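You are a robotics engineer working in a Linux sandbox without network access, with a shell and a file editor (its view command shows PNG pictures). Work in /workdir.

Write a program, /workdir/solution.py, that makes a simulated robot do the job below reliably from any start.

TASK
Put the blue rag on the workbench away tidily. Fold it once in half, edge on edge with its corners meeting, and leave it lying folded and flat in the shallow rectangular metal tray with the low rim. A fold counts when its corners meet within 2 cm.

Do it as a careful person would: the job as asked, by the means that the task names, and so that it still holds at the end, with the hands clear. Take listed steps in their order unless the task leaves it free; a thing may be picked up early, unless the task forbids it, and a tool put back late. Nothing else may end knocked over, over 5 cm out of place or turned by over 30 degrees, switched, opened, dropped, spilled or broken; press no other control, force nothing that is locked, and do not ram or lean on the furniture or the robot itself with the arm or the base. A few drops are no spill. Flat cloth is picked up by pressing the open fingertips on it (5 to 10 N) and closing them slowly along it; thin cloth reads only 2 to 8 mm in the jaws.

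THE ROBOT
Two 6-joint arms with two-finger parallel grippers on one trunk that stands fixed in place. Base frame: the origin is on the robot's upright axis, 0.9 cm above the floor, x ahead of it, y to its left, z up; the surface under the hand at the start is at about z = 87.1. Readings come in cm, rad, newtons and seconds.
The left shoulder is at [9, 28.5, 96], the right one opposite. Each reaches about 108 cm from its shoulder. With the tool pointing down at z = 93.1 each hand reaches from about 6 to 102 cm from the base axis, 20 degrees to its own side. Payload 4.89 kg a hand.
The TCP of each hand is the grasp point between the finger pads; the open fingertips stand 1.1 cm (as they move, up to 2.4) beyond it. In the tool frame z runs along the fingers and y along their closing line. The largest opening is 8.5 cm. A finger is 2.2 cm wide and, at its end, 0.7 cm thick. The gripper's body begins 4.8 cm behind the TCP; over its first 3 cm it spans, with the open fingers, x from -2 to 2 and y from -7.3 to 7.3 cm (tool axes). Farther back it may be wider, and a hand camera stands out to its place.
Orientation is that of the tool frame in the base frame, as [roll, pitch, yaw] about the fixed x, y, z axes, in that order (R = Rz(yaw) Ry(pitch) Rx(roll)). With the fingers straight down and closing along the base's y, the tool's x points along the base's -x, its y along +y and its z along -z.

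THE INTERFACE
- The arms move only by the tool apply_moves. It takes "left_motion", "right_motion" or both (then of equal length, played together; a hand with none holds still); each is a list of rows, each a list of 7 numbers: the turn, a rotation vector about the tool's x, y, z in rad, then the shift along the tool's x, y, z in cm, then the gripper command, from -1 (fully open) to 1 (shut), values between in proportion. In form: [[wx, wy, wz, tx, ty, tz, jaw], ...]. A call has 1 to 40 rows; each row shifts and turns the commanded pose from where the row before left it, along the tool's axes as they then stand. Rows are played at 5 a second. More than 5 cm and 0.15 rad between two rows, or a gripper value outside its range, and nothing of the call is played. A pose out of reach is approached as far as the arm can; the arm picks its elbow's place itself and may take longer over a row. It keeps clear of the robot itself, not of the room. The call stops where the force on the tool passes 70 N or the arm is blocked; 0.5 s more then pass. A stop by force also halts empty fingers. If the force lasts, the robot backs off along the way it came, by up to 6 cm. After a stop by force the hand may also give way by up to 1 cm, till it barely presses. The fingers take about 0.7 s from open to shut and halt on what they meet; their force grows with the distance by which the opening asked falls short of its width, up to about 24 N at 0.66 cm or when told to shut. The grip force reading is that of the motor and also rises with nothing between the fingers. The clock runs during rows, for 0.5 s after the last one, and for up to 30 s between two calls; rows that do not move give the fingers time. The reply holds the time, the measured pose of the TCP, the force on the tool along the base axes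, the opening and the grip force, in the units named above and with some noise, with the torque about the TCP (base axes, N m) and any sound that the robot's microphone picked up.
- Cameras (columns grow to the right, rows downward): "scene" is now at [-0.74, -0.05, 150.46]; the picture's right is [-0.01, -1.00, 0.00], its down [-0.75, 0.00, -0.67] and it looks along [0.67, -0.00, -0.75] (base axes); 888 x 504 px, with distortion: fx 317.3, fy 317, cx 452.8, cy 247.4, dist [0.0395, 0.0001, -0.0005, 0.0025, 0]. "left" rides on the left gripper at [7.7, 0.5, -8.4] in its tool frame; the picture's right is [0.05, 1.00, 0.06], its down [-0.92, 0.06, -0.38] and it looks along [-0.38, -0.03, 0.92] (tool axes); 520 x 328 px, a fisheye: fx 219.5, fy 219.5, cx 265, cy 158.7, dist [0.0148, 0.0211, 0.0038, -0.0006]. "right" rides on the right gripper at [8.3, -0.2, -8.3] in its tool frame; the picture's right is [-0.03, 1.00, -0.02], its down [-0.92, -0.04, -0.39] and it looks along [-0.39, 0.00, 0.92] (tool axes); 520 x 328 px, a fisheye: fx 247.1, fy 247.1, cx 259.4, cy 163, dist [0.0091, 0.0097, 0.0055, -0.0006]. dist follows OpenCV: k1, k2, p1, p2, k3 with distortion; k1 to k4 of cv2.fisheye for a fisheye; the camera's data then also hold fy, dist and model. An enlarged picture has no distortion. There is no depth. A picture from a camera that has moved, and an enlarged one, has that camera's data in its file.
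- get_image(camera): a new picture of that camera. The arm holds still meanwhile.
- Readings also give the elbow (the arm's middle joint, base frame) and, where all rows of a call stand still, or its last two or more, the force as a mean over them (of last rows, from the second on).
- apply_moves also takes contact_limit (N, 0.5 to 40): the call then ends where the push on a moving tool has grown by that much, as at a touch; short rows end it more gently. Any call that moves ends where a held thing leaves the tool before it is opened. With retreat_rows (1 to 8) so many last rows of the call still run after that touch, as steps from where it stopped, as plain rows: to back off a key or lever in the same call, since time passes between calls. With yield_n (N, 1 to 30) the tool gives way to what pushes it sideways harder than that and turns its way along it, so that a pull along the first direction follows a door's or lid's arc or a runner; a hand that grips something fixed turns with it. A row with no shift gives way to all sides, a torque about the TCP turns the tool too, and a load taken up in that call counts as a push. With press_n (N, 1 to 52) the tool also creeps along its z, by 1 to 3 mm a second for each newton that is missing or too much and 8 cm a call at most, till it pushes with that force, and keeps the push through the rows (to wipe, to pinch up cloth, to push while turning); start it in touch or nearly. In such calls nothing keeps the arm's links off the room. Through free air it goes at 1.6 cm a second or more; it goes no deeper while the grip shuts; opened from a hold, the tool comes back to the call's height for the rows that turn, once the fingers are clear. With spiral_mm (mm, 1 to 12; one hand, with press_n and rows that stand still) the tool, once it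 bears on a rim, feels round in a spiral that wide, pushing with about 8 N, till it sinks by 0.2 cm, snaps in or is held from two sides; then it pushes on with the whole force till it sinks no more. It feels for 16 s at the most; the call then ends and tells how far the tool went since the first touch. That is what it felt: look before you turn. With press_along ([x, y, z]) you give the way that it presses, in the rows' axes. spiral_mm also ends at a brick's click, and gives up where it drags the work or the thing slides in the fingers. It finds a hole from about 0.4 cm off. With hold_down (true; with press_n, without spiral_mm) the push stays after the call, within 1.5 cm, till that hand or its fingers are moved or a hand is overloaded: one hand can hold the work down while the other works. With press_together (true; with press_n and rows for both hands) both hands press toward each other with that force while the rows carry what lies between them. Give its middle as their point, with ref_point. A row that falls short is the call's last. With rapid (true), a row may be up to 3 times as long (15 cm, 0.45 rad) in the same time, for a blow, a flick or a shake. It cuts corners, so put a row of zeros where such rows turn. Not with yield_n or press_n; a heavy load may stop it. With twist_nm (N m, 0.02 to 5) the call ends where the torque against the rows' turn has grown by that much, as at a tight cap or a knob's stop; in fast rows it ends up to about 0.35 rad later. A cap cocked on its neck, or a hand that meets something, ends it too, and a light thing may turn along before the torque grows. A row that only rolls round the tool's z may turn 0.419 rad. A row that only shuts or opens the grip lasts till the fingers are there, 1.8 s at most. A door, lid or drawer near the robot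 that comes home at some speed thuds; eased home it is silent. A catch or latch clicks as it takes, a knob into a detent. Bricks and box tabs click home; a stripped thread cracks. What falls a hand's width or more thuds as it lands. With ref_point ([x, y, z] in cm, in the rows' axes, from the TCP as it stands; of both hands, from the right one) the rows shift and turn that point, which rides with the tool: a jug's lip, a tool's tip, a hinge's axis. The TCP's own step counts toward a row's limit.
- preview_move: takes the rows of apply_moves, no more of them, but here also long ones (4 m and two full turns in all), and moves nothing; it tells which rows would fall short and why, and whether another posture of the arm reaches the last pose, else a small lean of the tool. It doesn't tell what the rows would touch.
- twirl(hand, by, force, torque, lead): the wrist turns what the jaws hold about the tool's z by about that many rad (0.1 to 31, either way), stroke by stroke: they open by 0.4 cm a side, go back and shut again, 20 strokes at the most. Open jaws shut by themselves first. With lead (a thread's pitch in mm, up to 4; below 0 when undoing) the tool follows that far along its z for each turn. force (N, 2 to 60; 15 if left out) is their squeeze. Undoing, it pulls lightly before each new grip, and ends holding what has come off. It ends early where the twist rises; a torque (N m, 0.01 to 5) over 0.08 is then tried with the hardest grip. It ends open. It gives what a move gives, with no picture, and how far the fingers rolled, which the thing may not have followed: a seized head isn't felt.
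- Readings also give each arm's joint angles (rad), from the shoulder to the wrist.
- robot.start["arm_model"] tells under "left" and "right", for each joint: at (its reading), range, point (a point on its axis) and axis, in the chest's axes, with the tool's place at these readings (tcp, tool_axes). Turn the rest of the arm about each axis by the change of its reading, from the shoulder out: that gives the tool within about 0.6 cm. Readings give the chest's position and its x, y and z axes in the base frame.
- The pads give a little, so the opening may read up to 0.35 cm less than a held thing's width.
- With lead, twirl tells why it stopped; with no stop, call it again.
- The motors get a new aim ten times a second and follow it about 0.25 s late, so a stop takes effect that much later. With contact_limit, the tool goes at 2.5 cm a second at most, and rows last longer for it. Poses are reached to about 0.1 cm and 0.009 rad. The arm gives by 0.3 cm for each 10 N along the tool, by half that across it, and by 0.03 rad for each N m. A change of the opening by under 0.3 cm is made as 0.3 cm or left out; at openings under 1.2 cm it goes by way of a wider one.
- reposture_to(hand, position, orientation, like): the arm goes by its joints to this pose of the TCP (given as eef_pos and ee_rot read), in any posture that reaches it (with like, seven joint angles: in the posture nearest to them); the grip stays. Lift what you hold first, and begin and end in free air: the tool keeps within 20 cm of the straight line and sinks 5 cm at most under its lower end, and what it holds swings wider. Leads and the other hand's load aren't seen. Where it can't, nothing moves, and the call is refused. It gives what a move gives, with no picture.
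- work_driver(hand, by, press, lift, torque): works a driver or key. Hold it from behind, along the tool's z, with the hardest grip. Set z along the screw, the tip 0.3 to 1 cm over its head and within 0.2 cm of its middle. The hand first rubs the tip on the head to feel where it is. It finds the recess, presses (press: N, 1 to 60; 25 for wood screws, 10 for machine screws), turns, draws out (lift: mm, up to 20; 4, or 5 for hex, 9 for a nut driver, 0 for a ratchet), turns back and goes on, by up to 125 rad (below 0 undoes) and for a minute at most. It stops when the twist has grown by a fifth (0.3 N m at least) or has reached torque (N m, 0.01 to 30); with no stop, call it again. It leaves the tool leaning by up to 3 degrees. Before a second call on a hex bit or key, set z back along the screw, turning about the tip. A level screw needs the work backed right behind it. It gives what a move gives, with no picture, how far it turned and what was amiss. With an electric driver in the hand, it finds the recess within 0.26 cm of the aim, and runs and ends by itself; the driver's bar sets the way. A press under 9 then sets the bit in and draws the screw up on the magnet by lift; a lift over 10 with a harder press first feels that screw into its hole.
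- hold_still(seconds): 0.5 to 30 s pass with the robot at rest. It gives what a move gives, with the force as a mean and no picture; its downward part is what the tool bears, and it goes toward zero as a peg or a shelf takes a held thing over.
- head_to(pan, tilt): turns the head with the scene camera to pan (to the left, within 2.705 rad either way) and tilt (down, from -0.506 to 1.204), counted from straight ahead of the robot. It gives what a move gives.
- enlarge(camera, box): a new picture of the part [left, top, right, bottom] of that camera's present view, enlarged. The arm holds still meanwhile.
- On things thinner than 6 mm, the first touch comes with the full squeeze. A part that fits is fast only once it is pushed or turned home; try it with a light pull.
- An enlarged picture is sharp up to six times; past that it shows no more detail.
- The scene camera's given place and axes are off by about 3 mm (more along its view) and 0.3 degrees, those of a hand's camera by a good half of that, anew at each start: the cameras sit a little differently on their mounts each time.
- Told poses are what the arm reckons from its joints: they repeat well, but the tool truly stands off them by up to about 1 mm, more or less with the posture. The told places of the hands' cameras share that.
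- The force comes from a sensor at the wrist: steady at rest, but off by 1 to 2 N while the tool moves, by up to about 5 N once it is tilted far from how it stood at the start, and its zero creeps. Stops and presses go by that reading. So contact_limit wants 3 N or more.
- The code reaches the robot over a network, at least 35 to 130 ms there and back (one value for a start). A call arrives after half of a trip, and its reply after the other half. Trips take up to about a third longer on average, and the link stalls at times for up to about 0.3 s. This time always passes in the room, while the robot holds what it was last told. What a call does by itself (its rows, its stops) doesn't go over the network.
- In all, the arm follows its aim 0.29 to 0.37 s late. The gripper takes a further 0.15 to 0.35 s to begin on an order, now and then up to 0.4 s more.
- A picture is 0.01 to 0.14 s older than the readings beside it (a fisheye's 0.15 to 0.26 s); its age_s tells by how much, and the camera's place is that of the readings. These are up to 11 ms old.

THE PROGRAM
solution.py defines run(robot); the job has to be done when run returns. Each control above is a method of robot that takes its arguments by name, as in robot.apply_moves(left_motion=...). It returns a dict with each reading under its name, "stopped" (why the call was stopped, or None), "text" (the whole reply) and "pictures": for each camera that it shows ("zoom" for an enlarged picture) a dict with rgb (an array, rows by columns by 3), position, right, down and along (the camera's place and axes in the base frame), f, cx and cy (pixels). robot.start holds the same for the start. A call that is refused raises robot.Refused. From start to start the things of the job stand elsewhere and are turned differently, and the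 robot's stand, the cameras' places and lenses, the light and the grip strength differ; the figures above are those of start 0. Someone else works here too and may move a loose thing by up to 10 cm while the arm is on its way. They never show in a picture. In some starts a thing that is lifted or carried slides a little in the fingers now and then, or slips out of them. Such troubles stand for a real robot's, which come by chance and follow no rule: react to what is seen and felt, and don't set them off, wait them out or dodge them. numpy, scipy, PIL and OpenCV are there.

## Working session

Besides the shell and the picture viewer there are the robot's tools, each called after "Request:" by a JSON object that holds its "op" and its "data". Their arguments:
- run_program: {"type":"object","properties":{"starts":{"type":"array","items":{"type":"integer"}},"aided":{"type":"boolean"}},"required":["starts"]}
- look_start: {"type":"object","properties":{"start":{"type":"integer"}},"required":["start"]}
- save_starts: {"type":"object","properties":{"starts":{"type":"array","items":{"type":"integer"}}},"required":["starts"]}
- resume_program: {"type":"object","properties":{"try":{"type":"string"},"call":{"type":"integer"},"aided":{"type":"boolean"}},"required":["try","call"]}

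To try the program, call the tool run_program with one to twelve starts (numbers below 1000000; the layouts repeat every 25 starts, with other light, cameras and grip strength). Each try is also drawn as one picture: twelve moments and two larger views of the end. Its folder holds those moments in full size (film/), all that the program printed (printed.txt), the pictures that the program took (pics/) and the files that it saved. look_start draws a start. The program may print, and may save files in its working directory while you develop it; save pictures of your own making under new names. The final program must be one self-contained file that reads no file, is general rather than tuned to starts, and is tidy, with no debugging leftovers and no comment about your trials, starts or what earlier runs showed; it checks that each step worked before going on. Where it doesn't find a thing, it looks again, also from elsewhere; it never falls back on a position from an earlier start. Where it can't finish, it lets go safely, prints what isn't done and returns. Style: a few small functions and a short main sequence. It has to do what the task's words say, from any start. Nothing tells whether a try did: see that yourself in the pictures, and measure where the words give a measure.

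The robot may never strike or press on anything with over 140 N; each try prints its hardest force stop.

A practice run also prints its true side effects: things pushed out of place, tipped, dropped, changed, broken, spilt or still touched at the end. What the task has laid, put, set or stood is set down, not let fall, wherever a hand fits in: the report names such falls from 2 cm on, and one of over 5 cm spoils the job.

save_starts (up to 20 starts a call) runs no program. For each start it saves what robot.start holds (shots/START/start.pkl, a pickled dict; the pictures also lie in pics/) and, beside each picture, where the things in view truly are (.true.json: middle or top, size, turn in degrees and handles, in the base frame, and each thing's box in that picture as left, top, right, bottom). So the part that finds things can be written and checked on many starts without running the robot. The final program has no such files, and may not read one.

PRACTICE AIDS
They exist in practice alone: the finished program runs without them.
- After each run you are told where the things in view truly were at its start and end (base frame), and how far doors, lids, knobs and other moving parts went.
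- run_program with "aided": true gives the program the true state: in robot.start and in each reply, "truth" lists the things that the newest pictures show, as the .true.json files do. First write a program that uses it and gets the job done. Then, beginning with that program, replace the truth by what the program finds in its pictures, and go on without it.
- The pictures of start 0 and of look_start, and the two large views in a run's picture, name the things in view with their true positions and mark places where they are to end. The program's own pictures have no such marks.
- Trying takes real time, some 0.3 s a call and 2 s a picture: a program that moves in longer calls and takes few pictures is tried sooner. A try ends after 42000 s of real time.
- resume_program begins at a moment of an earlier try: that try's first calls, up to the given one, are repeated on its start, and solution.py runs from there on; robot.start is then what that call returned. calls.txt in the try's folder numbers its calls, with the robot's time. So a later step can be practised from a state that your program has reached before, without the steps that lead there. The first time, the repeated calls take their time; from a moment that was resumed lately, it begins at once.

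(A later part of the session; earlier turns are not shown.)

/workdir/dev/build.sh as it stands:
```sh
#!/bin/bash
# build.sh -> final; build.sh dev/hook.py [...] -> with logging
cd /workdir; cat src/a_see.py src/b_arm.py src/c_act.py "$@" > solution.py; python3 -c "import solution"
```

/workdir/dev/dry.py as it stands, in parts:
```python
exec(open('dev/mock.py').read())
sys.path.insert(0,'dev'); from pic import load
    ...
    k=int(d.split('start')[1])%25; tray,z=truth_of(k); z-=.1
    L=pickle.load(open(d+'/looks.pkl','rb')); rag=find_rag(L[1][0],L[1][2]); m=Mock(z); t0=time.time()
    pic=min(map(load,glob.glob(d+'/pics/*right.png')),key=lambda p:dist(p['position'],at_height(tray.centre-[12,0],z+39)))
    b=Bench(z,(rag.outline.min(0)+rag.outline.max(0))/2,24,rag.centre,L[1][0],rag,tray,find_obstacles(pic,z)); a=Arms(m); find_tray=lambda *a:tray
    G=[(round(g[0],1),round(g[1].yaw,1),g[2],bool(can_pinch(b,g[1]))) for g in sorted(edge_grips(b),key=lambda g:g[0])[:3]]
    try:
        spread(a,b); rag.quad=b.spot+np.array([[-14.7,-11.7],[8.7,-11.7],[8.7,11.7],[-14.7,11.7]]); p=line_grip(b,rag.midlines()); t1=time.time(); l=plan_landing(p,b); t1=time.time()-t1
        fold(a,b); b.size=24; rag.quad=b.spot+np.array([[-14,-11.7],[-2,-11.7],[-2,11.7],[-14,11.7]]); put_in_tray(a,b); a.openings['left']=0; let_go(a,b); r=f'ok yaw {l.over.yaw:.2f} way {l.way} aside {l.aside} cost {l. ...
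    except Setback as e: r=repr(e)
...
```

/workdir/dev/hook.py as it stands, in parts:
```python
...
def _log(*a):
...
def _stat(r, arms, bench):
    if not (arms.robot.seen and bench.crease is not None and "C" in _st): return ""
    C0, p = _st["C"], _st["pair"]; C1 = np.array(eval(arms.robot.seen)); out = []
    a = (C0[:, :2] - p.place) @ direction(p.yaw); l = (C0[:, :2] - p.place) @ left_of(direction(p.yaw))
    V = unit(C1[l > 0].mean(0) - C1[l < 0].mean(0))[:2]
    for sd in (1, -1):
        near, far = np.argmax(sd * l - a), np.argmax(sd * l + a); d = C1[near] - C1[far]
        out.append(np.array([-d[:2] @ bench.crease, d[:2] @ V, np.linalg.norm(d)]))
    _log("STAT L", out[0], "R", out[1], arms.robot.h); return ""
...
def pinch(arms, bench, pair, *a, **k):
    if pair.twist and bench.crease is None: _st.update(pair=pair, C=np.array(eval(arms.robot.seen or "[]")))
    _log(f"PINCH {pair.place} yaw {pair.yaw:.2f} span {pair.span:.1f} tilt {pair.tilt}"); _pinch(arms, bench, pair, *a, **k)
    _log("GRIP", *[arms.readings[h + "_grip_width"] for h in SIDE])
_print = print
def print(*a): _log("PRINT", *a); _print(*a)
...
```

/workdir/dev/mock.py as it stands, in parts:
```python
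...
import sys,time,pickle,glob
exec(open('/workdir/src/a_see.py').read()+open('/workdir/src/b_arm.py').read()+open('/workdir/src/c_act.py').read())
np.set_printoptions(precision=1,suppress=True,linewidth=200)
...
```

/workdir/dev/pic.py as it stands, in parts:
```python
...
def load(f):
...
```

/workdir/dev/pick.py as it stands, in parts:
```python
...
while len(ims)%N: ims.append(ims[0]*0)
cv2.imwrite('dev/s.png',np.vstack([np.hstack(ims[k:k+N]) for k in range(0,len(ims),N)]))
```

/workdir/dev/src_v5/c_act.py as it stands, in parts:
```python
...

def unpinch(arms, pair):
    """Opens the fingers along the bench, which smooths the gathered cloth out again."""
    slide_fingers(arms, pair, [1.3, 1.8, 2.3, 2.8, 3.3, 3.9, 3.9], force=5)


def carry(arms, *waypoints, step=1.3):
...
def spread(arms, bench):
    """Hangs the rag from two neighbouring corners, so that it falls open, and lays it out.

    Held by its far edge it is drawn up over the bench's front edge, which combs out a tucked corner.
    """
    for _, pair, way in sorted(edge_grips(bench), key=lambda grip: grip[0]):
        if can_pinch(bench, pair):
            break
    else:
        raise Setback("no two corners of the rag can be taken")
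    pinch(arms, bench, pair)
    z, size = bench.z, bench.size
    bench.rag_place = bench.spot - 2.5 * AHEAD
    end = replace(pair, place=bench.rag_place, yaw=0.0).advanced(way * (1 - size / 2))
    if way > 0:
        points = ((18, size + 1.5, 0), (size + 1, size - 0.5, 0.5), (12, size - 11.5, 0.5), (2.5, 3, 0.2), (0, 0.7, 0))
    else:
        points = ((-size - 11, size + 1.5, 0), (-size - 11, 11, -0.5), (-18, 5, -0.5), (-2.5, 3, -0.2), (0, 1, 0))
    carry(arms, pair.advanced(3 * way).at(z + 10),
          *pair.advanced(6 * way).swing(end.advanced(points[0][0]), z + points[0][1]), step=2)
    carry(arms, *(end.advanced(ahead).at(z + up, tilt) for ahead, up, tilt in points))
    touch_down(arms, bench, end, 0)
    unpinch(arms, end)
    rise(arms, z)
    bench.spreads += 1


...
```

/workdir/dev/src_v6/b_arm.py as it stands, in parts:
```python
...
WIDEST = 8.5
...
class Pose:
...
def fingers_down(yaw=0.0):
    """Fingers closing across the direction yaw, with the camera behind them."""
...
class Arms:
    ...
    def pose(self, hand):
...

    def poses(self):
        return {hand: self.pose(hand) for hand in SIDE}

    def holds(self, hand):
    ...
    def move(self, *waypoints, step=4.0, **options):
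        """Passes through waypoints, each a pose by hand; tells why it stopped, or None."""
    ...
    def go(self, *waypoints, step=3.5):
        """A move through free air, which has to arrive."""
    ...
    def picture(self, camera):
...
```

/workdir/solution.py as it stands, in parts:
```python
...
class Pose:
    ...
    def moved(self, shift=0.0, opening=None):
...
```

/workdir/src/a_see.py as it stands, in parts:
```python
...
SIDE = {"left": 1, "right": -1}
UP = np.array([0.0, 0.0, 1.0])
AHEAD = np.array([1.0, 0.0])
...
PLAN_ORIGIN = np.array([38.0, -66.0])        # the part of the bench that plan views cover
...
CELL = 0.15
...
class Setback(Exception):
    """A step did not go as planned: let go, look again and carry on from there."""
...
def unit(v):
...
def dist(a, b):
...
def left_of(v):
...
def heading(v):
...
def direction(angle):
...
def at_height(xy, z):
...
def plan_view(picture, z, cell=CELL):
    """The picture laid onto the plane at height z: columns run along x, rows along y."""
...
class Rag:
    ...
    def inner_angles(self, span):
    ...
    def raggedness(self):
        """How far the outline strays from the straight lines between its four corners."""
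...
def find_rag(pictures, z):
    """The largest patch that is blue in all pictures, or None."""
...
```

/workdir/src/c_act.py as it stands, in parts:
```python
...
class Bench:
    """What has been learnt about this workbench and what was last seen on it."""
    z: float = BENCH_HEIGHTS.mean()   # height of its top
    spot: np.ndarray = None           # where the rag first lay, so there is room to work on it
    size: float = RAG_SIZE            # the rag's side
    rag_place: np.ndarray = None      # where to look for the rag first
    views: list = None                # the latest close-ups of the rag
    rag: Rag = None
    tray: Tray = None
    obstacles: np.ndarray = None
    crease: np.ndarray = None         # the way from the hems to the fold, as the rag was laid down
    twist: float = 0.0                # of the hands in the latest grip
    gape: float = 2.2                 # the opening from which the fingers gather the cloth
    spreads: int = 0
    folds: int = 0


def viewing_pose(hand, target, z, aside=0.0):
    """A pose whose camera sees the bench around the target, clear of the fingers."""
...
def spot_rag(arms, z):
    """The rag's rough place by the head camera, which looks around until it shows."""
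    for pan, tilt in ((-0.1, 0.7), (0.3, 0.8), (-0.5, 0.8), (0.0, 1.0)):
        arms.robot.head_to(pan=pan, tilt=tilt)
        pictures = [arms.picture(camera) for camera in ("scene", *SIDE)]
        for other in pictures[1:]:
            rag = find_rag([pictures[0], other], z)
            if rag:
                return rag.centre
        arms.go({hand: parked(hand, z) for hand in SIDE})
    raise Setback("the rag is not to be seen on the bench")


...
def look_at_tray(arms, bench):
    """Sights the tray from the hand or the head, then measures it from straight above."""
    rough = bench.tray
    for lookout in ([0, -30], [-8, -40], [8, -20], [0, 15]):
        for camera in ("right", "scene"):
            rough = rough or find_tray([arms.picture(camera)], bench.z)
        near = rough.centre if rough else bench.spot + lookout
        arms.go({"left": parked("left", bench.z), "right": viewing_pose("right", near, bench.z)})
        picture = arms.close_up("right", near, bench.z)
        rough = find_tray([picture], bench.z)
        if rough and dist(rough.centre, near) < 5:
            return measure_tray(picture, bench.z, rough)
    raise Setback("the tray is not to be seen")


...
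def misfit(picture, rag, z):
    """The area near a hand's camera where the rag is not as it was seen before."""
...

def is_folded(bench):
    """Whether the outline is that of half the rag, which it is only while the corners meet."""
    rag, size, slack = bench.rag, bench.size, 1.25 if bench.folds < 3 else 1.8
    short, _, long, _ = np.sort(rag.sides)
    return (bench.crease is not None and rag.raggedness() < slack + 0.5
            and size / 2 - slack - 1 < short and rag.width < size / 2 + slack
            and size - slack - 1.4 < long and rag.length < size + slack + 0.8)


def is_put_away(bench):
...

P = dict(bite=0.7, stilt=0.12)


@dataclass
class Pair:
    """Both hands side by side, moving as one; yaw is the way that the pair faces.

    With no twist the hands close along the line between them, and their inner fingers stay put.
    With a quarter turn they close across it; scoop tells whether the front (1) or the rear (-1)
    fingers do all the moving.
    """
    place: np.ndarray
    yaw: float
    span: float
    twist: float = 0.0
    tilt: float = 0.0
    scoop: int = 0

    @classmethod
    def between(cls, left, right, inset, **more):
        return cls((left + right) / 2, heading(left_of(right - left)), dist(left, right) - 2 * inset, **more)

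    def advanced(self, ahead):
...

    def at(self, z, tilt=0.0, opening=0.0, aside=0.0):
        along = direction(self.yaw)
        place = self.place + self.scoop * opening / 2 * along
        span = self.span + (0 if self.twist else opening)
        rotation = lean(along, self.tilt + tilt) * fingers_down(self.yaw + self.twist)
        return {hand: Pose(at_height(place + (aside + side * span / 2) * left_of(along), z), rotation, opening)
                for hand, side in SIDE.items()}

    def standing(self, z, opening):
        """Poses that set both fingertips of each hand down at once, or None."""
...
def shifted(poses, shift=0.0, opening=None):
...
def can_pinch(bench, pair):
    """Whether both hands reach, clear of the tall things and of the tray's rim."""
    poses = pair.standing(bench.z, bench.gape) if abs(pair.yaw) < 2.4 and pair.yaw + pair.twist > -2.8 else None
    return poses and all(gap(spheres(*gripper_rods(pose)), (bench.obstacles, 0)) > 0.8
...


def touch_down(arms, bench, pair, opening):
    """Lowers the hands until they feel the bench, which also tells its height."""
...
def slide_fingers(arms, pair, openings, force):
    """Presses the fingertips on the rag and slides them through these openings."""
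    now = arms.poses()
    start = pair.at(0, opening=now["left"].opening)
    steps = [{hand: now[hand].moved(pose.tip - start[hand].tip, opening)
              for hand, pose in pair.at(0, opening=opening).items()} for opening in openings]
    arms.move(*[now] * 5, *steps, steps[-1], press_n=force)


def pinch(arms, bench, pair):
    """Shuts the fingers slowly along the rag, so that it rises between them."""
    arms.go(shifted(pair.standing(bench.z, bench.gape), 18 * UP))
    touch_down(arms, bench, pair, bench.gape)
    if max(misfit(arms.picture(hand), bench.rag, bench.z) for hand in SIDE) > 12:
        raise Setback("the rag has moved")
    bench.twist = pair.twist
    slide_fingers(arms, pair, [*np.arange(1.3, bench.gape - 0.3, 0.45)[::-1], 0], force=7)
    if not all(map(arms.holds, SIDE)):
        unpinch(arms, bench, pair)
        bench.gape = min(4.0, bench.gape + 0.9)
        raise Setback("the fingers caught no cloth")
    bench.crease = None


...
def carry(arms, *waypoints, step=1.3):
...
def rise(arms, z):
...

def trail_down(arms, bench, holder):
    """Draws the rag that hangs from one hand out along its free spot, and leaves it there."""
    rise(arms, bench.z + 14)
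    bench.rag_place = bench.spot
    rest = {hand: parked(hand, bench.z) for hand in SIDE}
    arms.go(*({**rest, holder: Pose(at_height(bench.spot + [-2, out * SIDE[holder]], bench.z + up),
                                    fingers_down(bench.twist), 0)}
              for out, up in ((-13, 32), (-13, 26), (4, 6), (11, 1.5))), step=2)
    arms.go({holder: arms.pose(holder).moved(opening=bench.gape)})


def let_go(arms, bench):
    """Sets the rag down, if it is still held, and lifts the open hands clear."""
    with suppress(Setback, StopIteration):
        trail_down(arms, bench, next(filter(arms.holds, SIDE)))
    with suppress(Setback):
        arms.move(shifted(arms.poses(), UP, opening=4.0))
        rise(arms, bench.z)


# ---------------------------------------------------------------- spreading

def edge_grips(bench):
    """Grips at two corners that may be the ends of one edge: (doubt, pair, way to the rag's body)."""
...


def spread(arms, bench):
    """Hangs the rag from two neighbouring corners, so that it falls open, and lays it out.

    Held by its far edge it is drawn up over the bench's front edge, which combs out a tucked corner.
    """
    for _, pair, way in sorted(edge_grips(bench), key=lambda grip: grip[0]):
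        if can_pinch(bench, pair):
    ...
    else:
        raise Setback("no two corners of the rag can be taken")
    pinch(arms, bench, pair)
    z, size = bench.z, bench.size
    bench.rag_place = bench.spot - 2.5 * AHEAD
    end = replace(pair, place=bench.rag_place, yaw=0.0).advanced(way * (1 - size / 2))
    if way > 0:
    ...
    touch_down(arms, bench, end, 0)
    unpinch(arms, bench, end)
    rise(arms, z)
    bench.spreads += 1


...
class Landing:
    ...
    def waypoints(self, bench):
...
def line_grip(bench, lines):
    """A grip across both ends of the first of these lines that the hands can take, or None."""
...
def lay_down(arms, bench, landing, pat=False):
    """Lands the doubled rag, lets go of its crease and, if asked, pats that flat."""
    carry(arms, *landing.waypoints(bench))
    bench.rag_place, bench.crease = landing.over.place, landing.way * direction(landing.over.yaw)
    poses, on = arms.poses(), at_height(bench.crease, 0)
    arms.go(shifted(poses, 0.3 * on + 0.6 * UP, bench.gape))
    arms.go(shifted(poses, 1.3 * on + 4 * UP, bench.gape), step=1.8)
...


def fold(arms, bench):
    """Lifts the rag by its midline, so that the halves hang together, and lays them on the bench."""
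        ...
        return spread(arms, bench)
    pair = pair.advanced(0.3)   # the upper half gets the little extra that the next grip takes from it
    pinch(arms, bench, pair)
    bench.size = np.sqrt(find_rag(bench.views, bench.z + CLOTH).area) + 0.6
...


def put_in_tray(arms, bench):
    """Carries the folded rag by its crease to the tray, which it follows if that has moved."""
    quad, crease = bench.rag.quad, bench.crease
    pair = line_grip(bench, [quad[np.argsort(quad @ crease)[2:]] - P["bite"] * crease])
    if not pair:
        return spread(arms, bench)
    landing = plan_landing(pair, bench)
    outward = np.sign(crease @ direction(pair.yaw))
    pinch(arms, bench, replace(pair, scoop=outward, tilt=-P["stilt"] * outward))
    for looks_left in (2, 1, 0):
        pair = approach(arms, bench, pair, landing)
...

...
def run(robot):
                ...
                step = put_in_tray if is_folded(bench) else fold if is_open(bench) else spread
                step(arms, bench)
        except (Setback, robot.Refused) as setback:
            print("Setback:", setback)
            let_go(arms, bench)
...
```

```bash
cd /workdir
python3 - <<'E'
import re,glob,numpy as np
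rows=[]
for f in sorted(sum([glob.glob(f'/workdir/runs/{n}_*/log.txt') for n in ('016','018','019','020','022','023')],[])):
    L=open(f).read().split('\n'); seen=0
    for a,b in zip(L,L[1:]):
        if b.startswith('STAT') and a.startswith('look c'):
            seen+=1
            if '209' in f and seen>1: continue
            S=[np.array(x.split(),float) for x in re.findall(r'\[([^]]*)\]',b)]
            s=np.sort(np.array(re.search(r'sides\[([^]]*)\]',a).group(1).split(),float)); m=re.search(r'size ([0-9.]+)',a); 
            if not m: continue
            size=float(m.group(1)); bx=[float(x) for x in re.search(r'box ([0-9.]+)x([0-9.]+)',a).groups()]; A=float(re.search(r' A(\d+)',a).group(1))
            rows.append((max(abs(S[0][0]),abs(S[1][0])),max(S[0][2],S[1][2]),s[1]-size/2,s[0]-size/2,bx[1]-size/2,bx[0]-size,A/size**2,float(re.search(r'margin ([-0-9.]+)',a).group(1))>-3))
R=np.array(rows); np.set_printoptions(precision=2,suppress=True,linewidth=200)
print('along gap side1 side0 width length area')
for tr in (0,1):
  g=R[(R[:,1]<1.5)&(R[:,7]==tr)]; print('tray',tr,len(g)); print(np.percentile(g[:,:7],[0,10,50,90,100],axis=0))
print(R[R[:,1]>=1.7][np.argsort(R[R[:,1]>=1.7][:,1])])
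E
```

```text
along gap side1 side0 width length area
tray 0 32
[[ 0.2   0.4  -0.9  -1.5  -0.5  -0.2   0.44]
 [ 0.3   0.5  -0.75 -1.   -0.3   0.    0.45]
 [ 0.6   0.8  -0.42 -0.65  0.05  0.5   0.47]
 [ 1.18  1.29 -0.2  -0.4   0.5   0.7   0.48]
 [ 1.3   1.4   0.25 -0.25  0.95  0.9   0.51]]
tray 1 22
[[ 0.2   0.4  -1.05 -1.65 -0.2   0.    0.46]
 [ 0.2   0.6  -0.7  -1.33  0.16  0.5   0.47]
 [ 0.55  1.05 -0.4  -0.73  0.53  0.7   0.48]
 [ 1.19  1.3  -0.2  -0.5   0.89  1.1   0.5 ]
 [ 1.2   1.4   0.2  -0.5   0.9   1.2   0.51]]
[[ 1.6   1.7  -0.3  -0.6   1.    0.7   0.51  1.  ]
 [ 1.7   1.8   0.4   0.2   1.5   0.8   0.52  1.  ]
 [ 1.8   1.9   0.   -0.2   1.    0.7   0.5   1.  ]
 [ 1.9   1.9   0.35 -0.05  1.35  0.7   0.53  1.  ]
 [ 1.9   2.1   0.6   0.4   1.5   1.4   0.54  1.  ]
 [ 2.4   2.4   0.1  -0.4   1.2   0.7   0.51  1.  ]
 [ 2.4   2.5   0.75 -0.15  0.85  0.5   0.49  0.  ]
 [ 3.1   3.7  -0.05 -0.25  0.95  1.7   0.5   1.  ]
 [ 3.8   4.1   1.15 -0.45  1.35  0.6   0.52  1.  ]]
```

```bash
cd /workdir && cp -r src dev/src_v7 && python3 - <<'E'
import re
p='src/c_act.py'; s=open(p).read()
def rep(a,b,n=1):
    global s
    assert s.count(a)>=1,a
    assert n==0 or s.count(a)==n,(a,s.count(a))
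    s=s.replace(a,b)
def func(name,new):
    global s
    m=re.search(r'^def '+name+r'\(.*?(?=^\n\n(?:def |# ---|@data|class ))',s,re.S|re.M); assert m,name
    s=s[:m.start()]+new.lstrip('\n')+s[m.end():]
rep('''    crease: np.ndarray = None         # the way from the hems to the fold, as the rag was laid down
    twist: float = 0.0                # of the hands in the latest grip
    gape: float = 2.2                 # the opening from which the fingers gather the cloth
    spreads: int = 0
''','''    lead: tuple = (0.0, 0.0)          # the way in which the rag was last drawn out
    grip: "Grip" = None               # how it was last held
    doubled: bool = False             # whether it was last laid down by its midline
    misses: int = 0
    spreads: int = 0
''')
func('is_folded','''
def is_folded(bench):
    """Whether the outline is that of half the rag, which it is only while the corners meet."""
    rag, half, slack = bench.rag, bench.size / 2, 0.0 if bench.folds < 3 else 0.6
    excess = np.array([*np.sort(rag.sides)[:3], rag.width, rag.length, rag.raggedness()]) - half * np.array([1, 1, 2, 1, 2, 0])
    return bench.doubled and excess.min() > -2.9 - slack and all(excess - slack < [0.35, 0.35, 1.0, 1.2, 1.6, 1.8])
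''')
rep('P = dict(bite=0.7, stilt=0.12)\n','P = dict(bite=1.2, force=8)\nGAPE = 2.2   # the opening from which the fingers gather one layer of cloth\n')
rep('''class Pair:
    """Both hands side by side, moving as one; yaw is the way that the pair faces.
''','''class Pair:
    """The hands side by side, moving as one; yaw is the way that they face.
''')
rep('''    scoop: int = 0

''','''    scoop: int = 0
    hands: tuple = tuple(SIDE)

''')
rep('''(aside + side * span / 2) * left_of(along), z), rotation, opening)
                for hand, side in SIDE.items()}''','''(aside + SIDE[hand] * span / 2) * left_of(along), z), rotation, opening)
                for hand in self.hands}''')
rep('''    now = arms.poses()
    start = pair.at(0, opening=now["left"].opening)
''','''    now = arms.poses(pair.hands)
    start = pair.at(0, opening=now[pair.hands[0]].opening)
''')
rep('arms.move(*[now] * 5, *steps, steps[-1], press_n=force)','arms.move(*[now] * 5, *steps, *steps[-1:] * 3, press_n=force)')
func('pinch','''
def pinch(arms, bench, pair):
    """Shuts the fingers slowly along the rag, so that it rises between them; after a miss they gather more."""
    gape = GAPE + 0.5 * min(bench.misses, 3)
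    arms.go(parked(bench.z, **shifted(pair.standing(bench.z, gape), 18 * UP)))
    touch_down(arms, bench, pair, gape)
    if max(misfit(arms.picture(hand), bench.rag, bench.z) for hand in pair.hands) > 12:
        raise Setback("the rag has moved")
    slide_fingers(arms, pair, [*np.arange(1.3, gape - 0.3, 0.45)[::-1], 0], force=P["force"])
    bench.grip, bench.misses = pair, bench.misses + 1
    if not all(map(arms.holds, pair.hands)):
        raise Setback("the fingers caught no cloth")
''')
func('unpinch','''
def unpinch(arms, pair):
    """Opens the fingers along the bench, which smooths the gathered cloth out again."""
    slide_fingers(arms, pair, np.arange(1.3, GAPE + 1.3, 0.5), force=5)
''')
func('trail_down','''
def trail_down(arms, bench, holder):
    """Draws the rag that hangs from one hand in over the bench's front edge and across its free spot."""
    rise(arms, bench.z + 17)
    bench.rag_place, bench.lead, bench.doubled = bench.spot, direction(0.8), False
    points = ((-26, -9, 35), (-26, -9, 12), (-12, -9, 5), (0, -4, 3), (6, 7, 3), (7, 10, 1))
    arms.go(*(parked(bench.z, **{holder: Pose(at_height(bench.spot, bench.z) + point, fingers_down(bench.grip.twist), 0)})
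              for point in points), step=2)
''')
func('let_go','''
def let_go(arms, bench):
    """Sets the rag down, if it hangs from a hand, and lifts the open hands clear."""
    holders = [hand for hand in SIDE if arms.holds(hand) and arms.pose(hand).tip[2] > bench.z + 4]
    with suppress(Setback):
        if holders:
            trail_down(arms, bench, holders[0])
    with suppress(Setback):
        arms.move(shifted(arms.poses(), 0.7 * UP, opening=3.0))
        rise(arms, bench.z)
''')
func('edge_grips','''
def corner_doubts(bench):
    """By corner of the outline, how unlike a corner of the cloth it is: those are square, and trail behind a fold."""
    rag = bench.rag
    odd = sum(np.maximum(0, np.abs(rag.inner_angles(span) - 1.53) - 0.2) for span in (3.0, 6.0))
    leading = ((rag.outline - rag.centre) @ bench.lead > 3) & (rag.area < 0.7 * bench.size ** 2)
    return {k: 5 * odd[k] + 3 * leading[k] for k in rag.corners}


def edge_grips(bench):
    """Grips at two corners that may be the ends of one edge: (doubt, pair, way to the rag's body)."""
    rag, size, doubts = bench.rag, bench.size, corner_doubts(bench)
    for i, j in permutations(doubts, 2):
        ends = rag.outline[[i, j]]
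        between = np.roll(rag.outline, -i, axis=0)[:(j - i) % len(rag.outline) + 1]
        bend = np.abs((between - ends[0]) @ unit(left_of(ends[1] - ends[0]))).max()
        doubt = doubts[i] + doubts[j] + abs(dist(*ends) - size) + max(0, bend - 1)
        for way, tilt in ((1, 0.0), (-1, 0.35)) if 14 < dist(*ends) < size + 1.5 and bend < 7 else ():
            pair = Pair.between(*ends[::way], inset=2.9, tilt=tilt).advanced(way * (1.2 - tilt))
            yield doubt + 0.8 * abs(pair.yaw) + way * (1.2 if bench.spreads else -0.35), pair, way


def corner_grips(bench):
    """Grips of one hand at one corner, for a rag that shows no whole edge; not twice in a row."""
    outline, again = bench.rag.outline, bench.grip is not None and len(bench.grip.hands) == 1
    for (k, doubt), hand in product(corner_doubts(bench).items(), SIDE):
        inward = unit(outline.take([k - 12, k + 12], axis=0, mode="wrap").mean(axis=0) - outline[k])
        pair = Pair(outline[k] + 2.2 * inward, heading(inward * np.sign(inward[0])), 0, hands=(hand,))
        yield doubt + (20 if again else 8) - 0.01 * SIDE[hand] * outline[k, 1], pair, 0
''')
rep('''sorted(edge_grips(bench), key=lambda grip: grip[0]):''','''sorted([*edge_grips(bench), *corner_grips(bench)], key=lambda option: option[0]):''')
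rep('''raise Setback("no two corners of the rag can be taken")
    pinch(arms, bench, pair)
    z, size = bench.z, bench.size
    bench.rag_place = bench.spot - 2.5 * AHEAD
''','''raise Setback("no corner of the rag can be taken")
    pinch(arms, bench, pair)
    if way:
        lay_out(arms, bench, pair, way)
    else:
        trail_down(arms, bench, *pair.hands)
        let_go(arms, bench)
    bench.spreads += 1


def lay_out(arms, bench, pair, way):
    """Hangs the rag from two neighbouring corners, so that it falls open, and lays it on its free spot.

    Held by its far edge it is drawn up over the bench's front edge, which combs out a tucked corner.
    """
    z, size = bench.z, bench.size
    bench.rag_place, bench.lead, bench.doubled = bench.spot - 2.5 * AHEAD, -way * AHEAD, False
''')
rep('''    """Hangs the rag from two neighbouring corners, so that it falls open, and lays it out.

    Held by its far edge it is drawn up over the bench's front edge, which combs out a tucked corner.
    """
''','''    """Lifts the rag by its likeliest corners and lays it down more open."""
''')
rep('''    unpinch(arms, bench, end)
    rise(arms, z)
    bench.spreads += 1
''','''    unpinch(arms, end)
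    rise(arms, z)
''')
rep('''    bench.rag_place, bench.crease = landing.over.place, landing.way * direction(landing.over.yaw)
    poses, on = arms.poses(), at_height(bench.crease, 0)
''','''    poses, on = arms.poses(), at_height(bench.lead, 0)
''')
rep('''    carry(arms, *landing.waypoints(bench))
''','''    bench.rag_place, bench.lead, bench.doubled = landing.over.place, landing.way * direction(landing.over.yaw), True
    carry(arms, *landing.waypoints(bench))
''')
rep('''    pair = pair.advanced(0.3)   # the upper half gets the little extra that the next grip takes from it
''','')
rep('''    quad, crease = bench.rag.quad, bench.crease
    pair = line_grip(bench, [quad[np.argsort(quad @ crease)[2:]] - P["bite"] * crease])
''','''    quad, bite = bench.rag.quad, P["bite"] + 0.3 * min(bench.misses, 3)
    pair = line_grip(bench, [quad[np.argsort(quad @ bench.lead)[2:]] - bite * bench.lead])
''')
rep('''    outward = np.sign(crease @ direction(pair.yaw))
    pinch(arms, bench, replace(pair, scoop=outward, tilt=-P["stilt"] * outward))
''','''    pinch(arms, bench, replace(pair, scoop=np.sign(bench.lead @ direction(pair.yaw))))
''')
rep('''                step(arms, bench)
''','''                step(arms, bench)
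                bench.misses = 0
''')
rep('bench.gape','GAPE',0)
func('parked','''
def parked(z, **busy):
    """Poses by hand in which those that are not busy keep out of the way."""
    return {hand: busy.get(hand) or Pose(np.array([52.0, 34.0 * side, z + 28]), fingers_down(), WIDEST)
            for hand, side in SIDE.items()}
''')
rep('arms.go({hand: parked(hand, z) for hand in SIDE})','arms.go(parked(z))')
rep('arms.go({"left": parked("left", bench.z), "right": viewing_pose("right", near, bench.z)})','arms.go(parked(bench.z, right=viewing_pose("right", near, bench.z)))')
s=re.sub(r'\bPair\b','Grip',s); s=re.sub(r'\bpair\b','grip',s); s=re.sub(r'\bpairs\b','grips',s)
rep('span = self.span + (0 if self.twist else opening)','span = self.span + (opening if self.span and not self.twist else 0)')
open(p,'w').write(s)
p='src/b_arm.py'; s=open(p).read()
rep('''    def poses(self):
        return {hand: self.pose(hand) for hand in SIDE}''','''    def poses(self, hands=SIDE):
        return {hand: self.pose(hand) for hand in hands}''')
open(p,'w').write(s)
p='dev/hook.py'; s=open(p).read()
rep('bench.crease is not None and','bench.doubled and'); rep('-d[:2] @ bench.crease','-d[:2] @ bench.lead'); rep('if pair.twist and bench.crease is None','if pair.twist and not pair.scoop')
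rep('''_log("GRIP", *[arms.readings[h + "_grip_width"] for h in SIDE])''','''_log("GRIP", *[arms.readings[h + "_grip_width"] for h in pair.hands])''')
open(p,'w').write(s)
p='dev/dry.py'; s=open(p).read()
rep("sorted(edge_grips(b),key","sorted([*edge_grips(b),*corner_grips(b)],key")
rep("let_go(a,b); r=","let_go(a,b); _e=edge_grips; edge_grips=lambda b:[]; spread(a,b); edge_grips=_e; is_put_away(b); r=")
open(p,'w').write(s)
E
python3 dev/dry.py
```

```text
0 1126 [((0.2), (0.1), 1, True), ((1.0), (0.1), -1, True), ((1.6), (-1.5), 1, True)] ok yaw 1.52 way -1 aside 6.0 cost 1.03 t1.8 526 -0.1 0.5 4.7
2 1242 [((-0.0), (0.0), 1, True), ((1.6), (1.6), 1, True), ((2.2), (-1.5), -1, True)] ok yaw 1.38 way -1 aside 6.0 cost 0.96 t1.8 490 -0.0 0.5 4.7
3 925 [((0.0), (0.1), 1, True), ((0.9), (0.1), -1, True), ((1.6), (-1.4), 1, True)] ok yaw 1.62 way -1 aside 4.5 cost 0.88 t1.9 528 -0.2 0.5 5.2
4 2161 [((0.1), (-0.0), 1, True), ((2.7), (-0.2), -1, True), ((3.0), (-1.7), 1, True)] ok yaw 1.69 way -1 aside 4.5 cost 1.16 t2.4 501 -0.2 0.5 5.8
5 1674 [((0.1), (0.1), 1, True), ((1.6), (-1.5), 1, True), ((2.4), (1.6), -1, True)] ok yaw -0.17 way 1 aside 0.0 cost 0.49 t1.6 493 -0.2 0.5 4.1
6 1347 [((0.1), (0.0), 1, True), ((0.7), (0.0), -1, True), ((1.3), (1.6), 1, False)] ok yaw 0.28 way 1 aside 0.0 cost 0.48 t1.7 497 -0.2 0.52 4.5
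7 1236 [((0.4), (0.1), 1, True), ((1.9), (1.7), 1, True), ((2.4), (-1.4), -1, True)] ok yaw 1.62 way -1 aside 1.5 cost 0.69 t1.9 506 -0.2 0.5 5.0
10 1054 [((0.6), (0.2), 1, True), ((1.7), (0.3), -1, True), ((2.1), (1.9), 1, False)] ok yaw 1.69 way -1 aside 3.0 cost 1.14 t1.9 531 -0.2 0.61 5.5
1 1533 [((-0.1), (-0.1), 1, True), ((0.8), (-0.1), -1, True), ((1.4), (1.5), 1, True)] ok yaw 1.40 way -1 aside 4.5 cost 1.09 t2.0 507 -0.1 0.5 5.1
8 814 [((0.2), (0.1), 1, True), ((1.0), (0.1), -1, True), ((1.7), (-1.4), 1, True)] ok yaw 1.75 way -1 aside 4.5 cost 0.98 t2.4 530 -0.3 0.56 6.3
12 1197 [((0.6), (-0.0), -1, True), ((1.3), (1.6), 1, True), ((2.0), (-1.6), -1, True)] ok yaw 1.17 way -1 aside 0.0 cost 0.21 t1.3 540 -0.2 0.46 3.6
```

```bash
cd /workdir && cat > dev/choice.py <<'E'
exec(open('dev/mock.py').read())
ims=[]
for a in sys.argv[1:]:
    d,k,lead=a.split(':'); L=pickle.load(open('runs/'+d+'/looks.pkl','rb')); p,near,z,tr=L[int(k)]; rag=find_rag(p,z)
    b=Bench(z,near,23.8,near,p,rag,lead=np.array(eval(lead)),spreads=int(lead!='0,0'))
    G=sorted([*edge_grips(b),*corner_grips(b)],key=lambda g:g[0]); print(a,round(rag.area/23.8**2,2),[(round(float(g[0]),1),g[2]) for g in G[:4]])
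    im=plan_view(p[-1],z).copy(); px=lambda q:tuple(((q[:2]-PLAN_ORIGIN)/CELL).astype(int))
    for c in eval(tr): cv2.circle(im,px(np.array(c)),3,(255,255,0),-1)
    for q in G[0][1].at(0).values(): cv2.circle(im,px(q.tip),5,(255,0,0),2)
    x,y=px(near); im=np.rot90(im[y-140:y+140,max(0,x-140):max(0,x-140)+280])[:,::-1]; ims.append(im[...,::-1])
while len(ims)%5: ims.append(ims[0]*0)
cv2.imwrite('dev/s.png',np.vstack([np.hstack(ims[k:k+5]) for k in range(0,len(ims),5)]))
E
python3 dev/choice.py 022_start1{77,79,80,82,85,87}:1:0,0 023_start200:2:0,-1 023_start200:3:1,0 023_start201:3:0,-1 023_start201:4:1,0 023_start205:2:0,1 023_start205:3:1,0 023_start205:5:1,0 023_start205:6:1,0 023_start209:2:1,0
```

```text
022_start177:1:0,0 0.74 [(0.1, 1), (1.7, 1), (2.3, -1), (3.3, -1)]
022_start179:1:0,0 0.8 [(0.0, 1), (2.9, 1), (3.2, -1), (3.5, -1)]
022_start180:1:0,0 0.81 [(-0.2, 1), (1.5, 1), (2.3, -1), (2.9, -1)]
022_start182:1:0,0 0.79 [(0.1, 1), (2.0, 1), (2.5, -1), (3.2, -1)]
022_start185:1:0,0 0.86 [(0.4, 1), (1.8, 1), (2.0, -1), (2.2, -1)]
022_start187:1:0,0 0.94 [(0.7, -1), (1.4, 1), (2.1, -1), (2.5, 1)]
023_start200:2:0,-1 0.39 [(7.3, -1), (7.8, 0), (8.2, 0), (8.7, 0)]
023_start200:3:1,0 0.45 [(2.4, 1), (2.4, -1), (7.8, 0), (8.1, -1)]
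023_start201:3:0,-1 0.23 [(8.0, 0), (8.0, 0), (10.2, -1), (11.8, 0)]
023_start201:4:1,0 0.24 [(6.4, 1), (6.4, -1), (7.9, 0), (8.1, 0)]
023_start205:2:0,1 0.41 [(5.9, -1), (7.3, -1), (7.8, 1), (7.9, 0)]
023_start205:3:1,0 0.84 [(2.4, -1), (4.8, 1), (7.5, 1), (7.6, -1)]
023_start205:5:1,0 0.45 [(2.8, -1), (2.9, 1), (5.3, -1), (7.9, 0)]
023_start205:6:1,0 0.49 [(5.5, -1), (7.9, 0), (8.1, 0), (9.4, 1)]
023_start209:2:1,0 0.5 [(1.9, 1), (1.9, -1), (5.2, -1), (7.9, 0)]
```

View /workdir/dev/s.png

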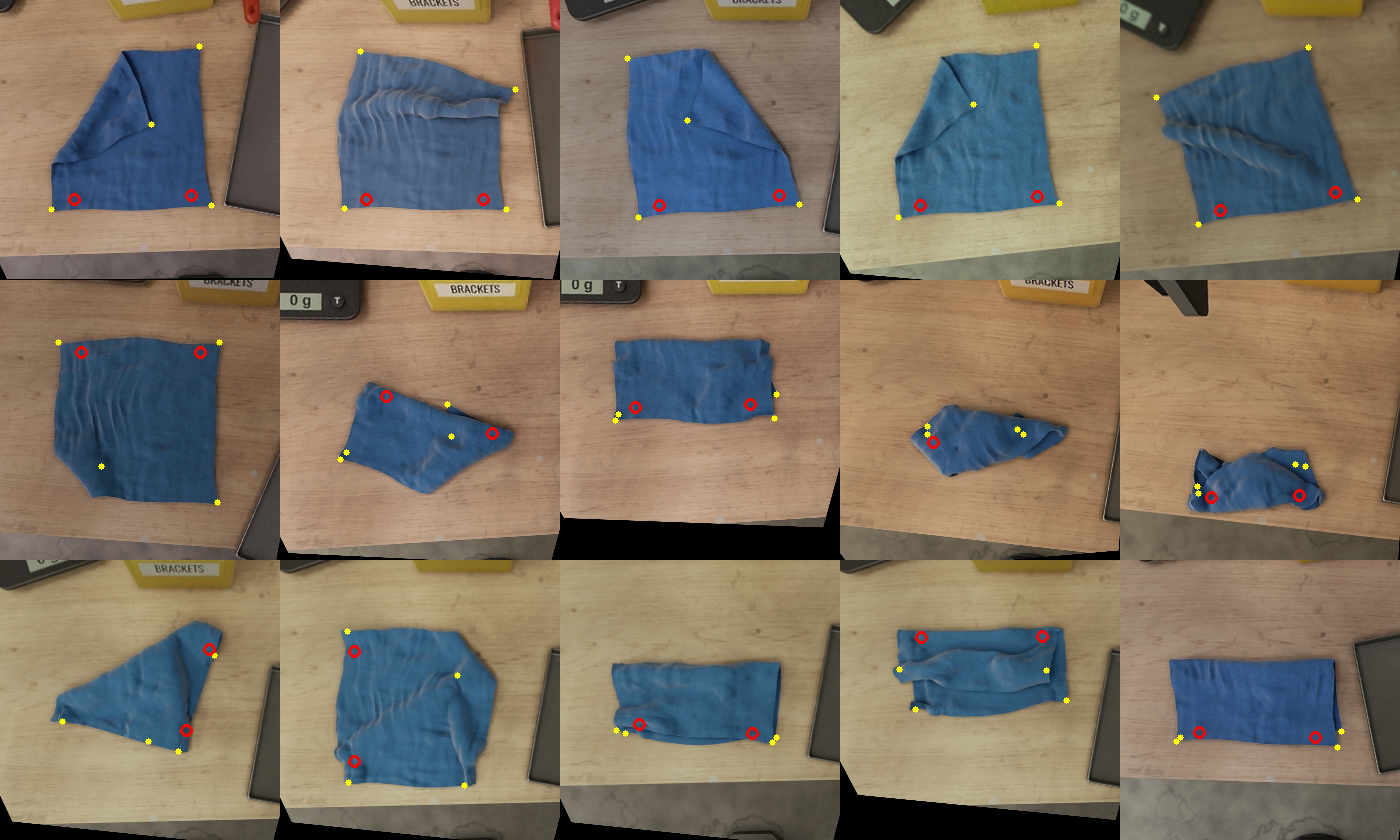

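```bash
cd /workdir && sed -i 's/5 \* odd\[k\] + 3 \* leading\[k\]/5 * (odd[k] + leading[k])/' src/c_act.py && cat > dev/var.py <<'E'

VAR = {0: dict(slip=("fold", "left")), 1: dict(slip=("put_in_tray", "right")), 5: dict(slip=("spread", "right")),
       3: dict(reject="bench"), 6: dict(reject="tray"), 8: dict(reject="tray"), 9: dict(slip=("put_in_tray", "left")), 11: dict(slip=("fold", "right"))}
_carry, _look2, _done = carry, look, set()
def carry(arms, *w, **k):
    import inspect
    _carry(arms, *w, **k)
    if P.get("slip") and "slip" not in _done and P["slip"][0] in [f.function for f in inspect.stack()]:
        _done.add("slip"); h = P["slip"][1]; _log("PRINT simulated slip")
        arms.move({h: arms.pose(h).moved(UP, 2)}); arms.move({h: arms.pose(h).moved(UP, 0)}); raise Setback("slip")
def look(arms, bench):
    _look2(arms, bench)
    if P.get("reject") and "rej" not in _done and (is_put_away if P["reject"] == "tray" else is_folded)(bench):
        _done.add("rej"); bench.doubled = False; _log("PRINT forced reject")
E
cp dev/var.py dev/var_recover.py; dev/build.sh dev/hook.py dev/var.py && python3 -m pyflakes solution.py 2>/dev/null | head; python3 dev/dry.py | cut -c1-150 | tail -3; grep -n "crease\b" solution.py | cut -c1-140
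```

```text
1 1533 [((-0.1), (-0.1), 1, True), ((0.8), (-0.1), -1, True), ((1.4), (1.5), 1, True)] ok yaw 1.40 way -1 aside 4.5 cost 1.09 t2.1 507 -0.1 0.5 5.3
8 814 [((0.2), (0.1), 1, True), ((1.0), (0.1), -1, True), ((1.7), (-1.4), 1, True)] ok yaw 1.75 way -1 aside 4.5 cost 0.98 t2.4 530 -0.3 0.56 6.4
12 1197 [((0.6), (-0.0), -1, True), ((1.3), (1.6), 1, True), ((2.0), (-1.6), -1, True)] ok yaw 1.17 way -1 aside 0.0 cost 0.21 t1.3 540 -0.2 0.46 3.7
859:    """Lands the doubled rag, lets go of its crease and, if asked, pats that flat."""
886:    """Carries the folded rag by its crease to the tray, which it follows if that has moved."""
```

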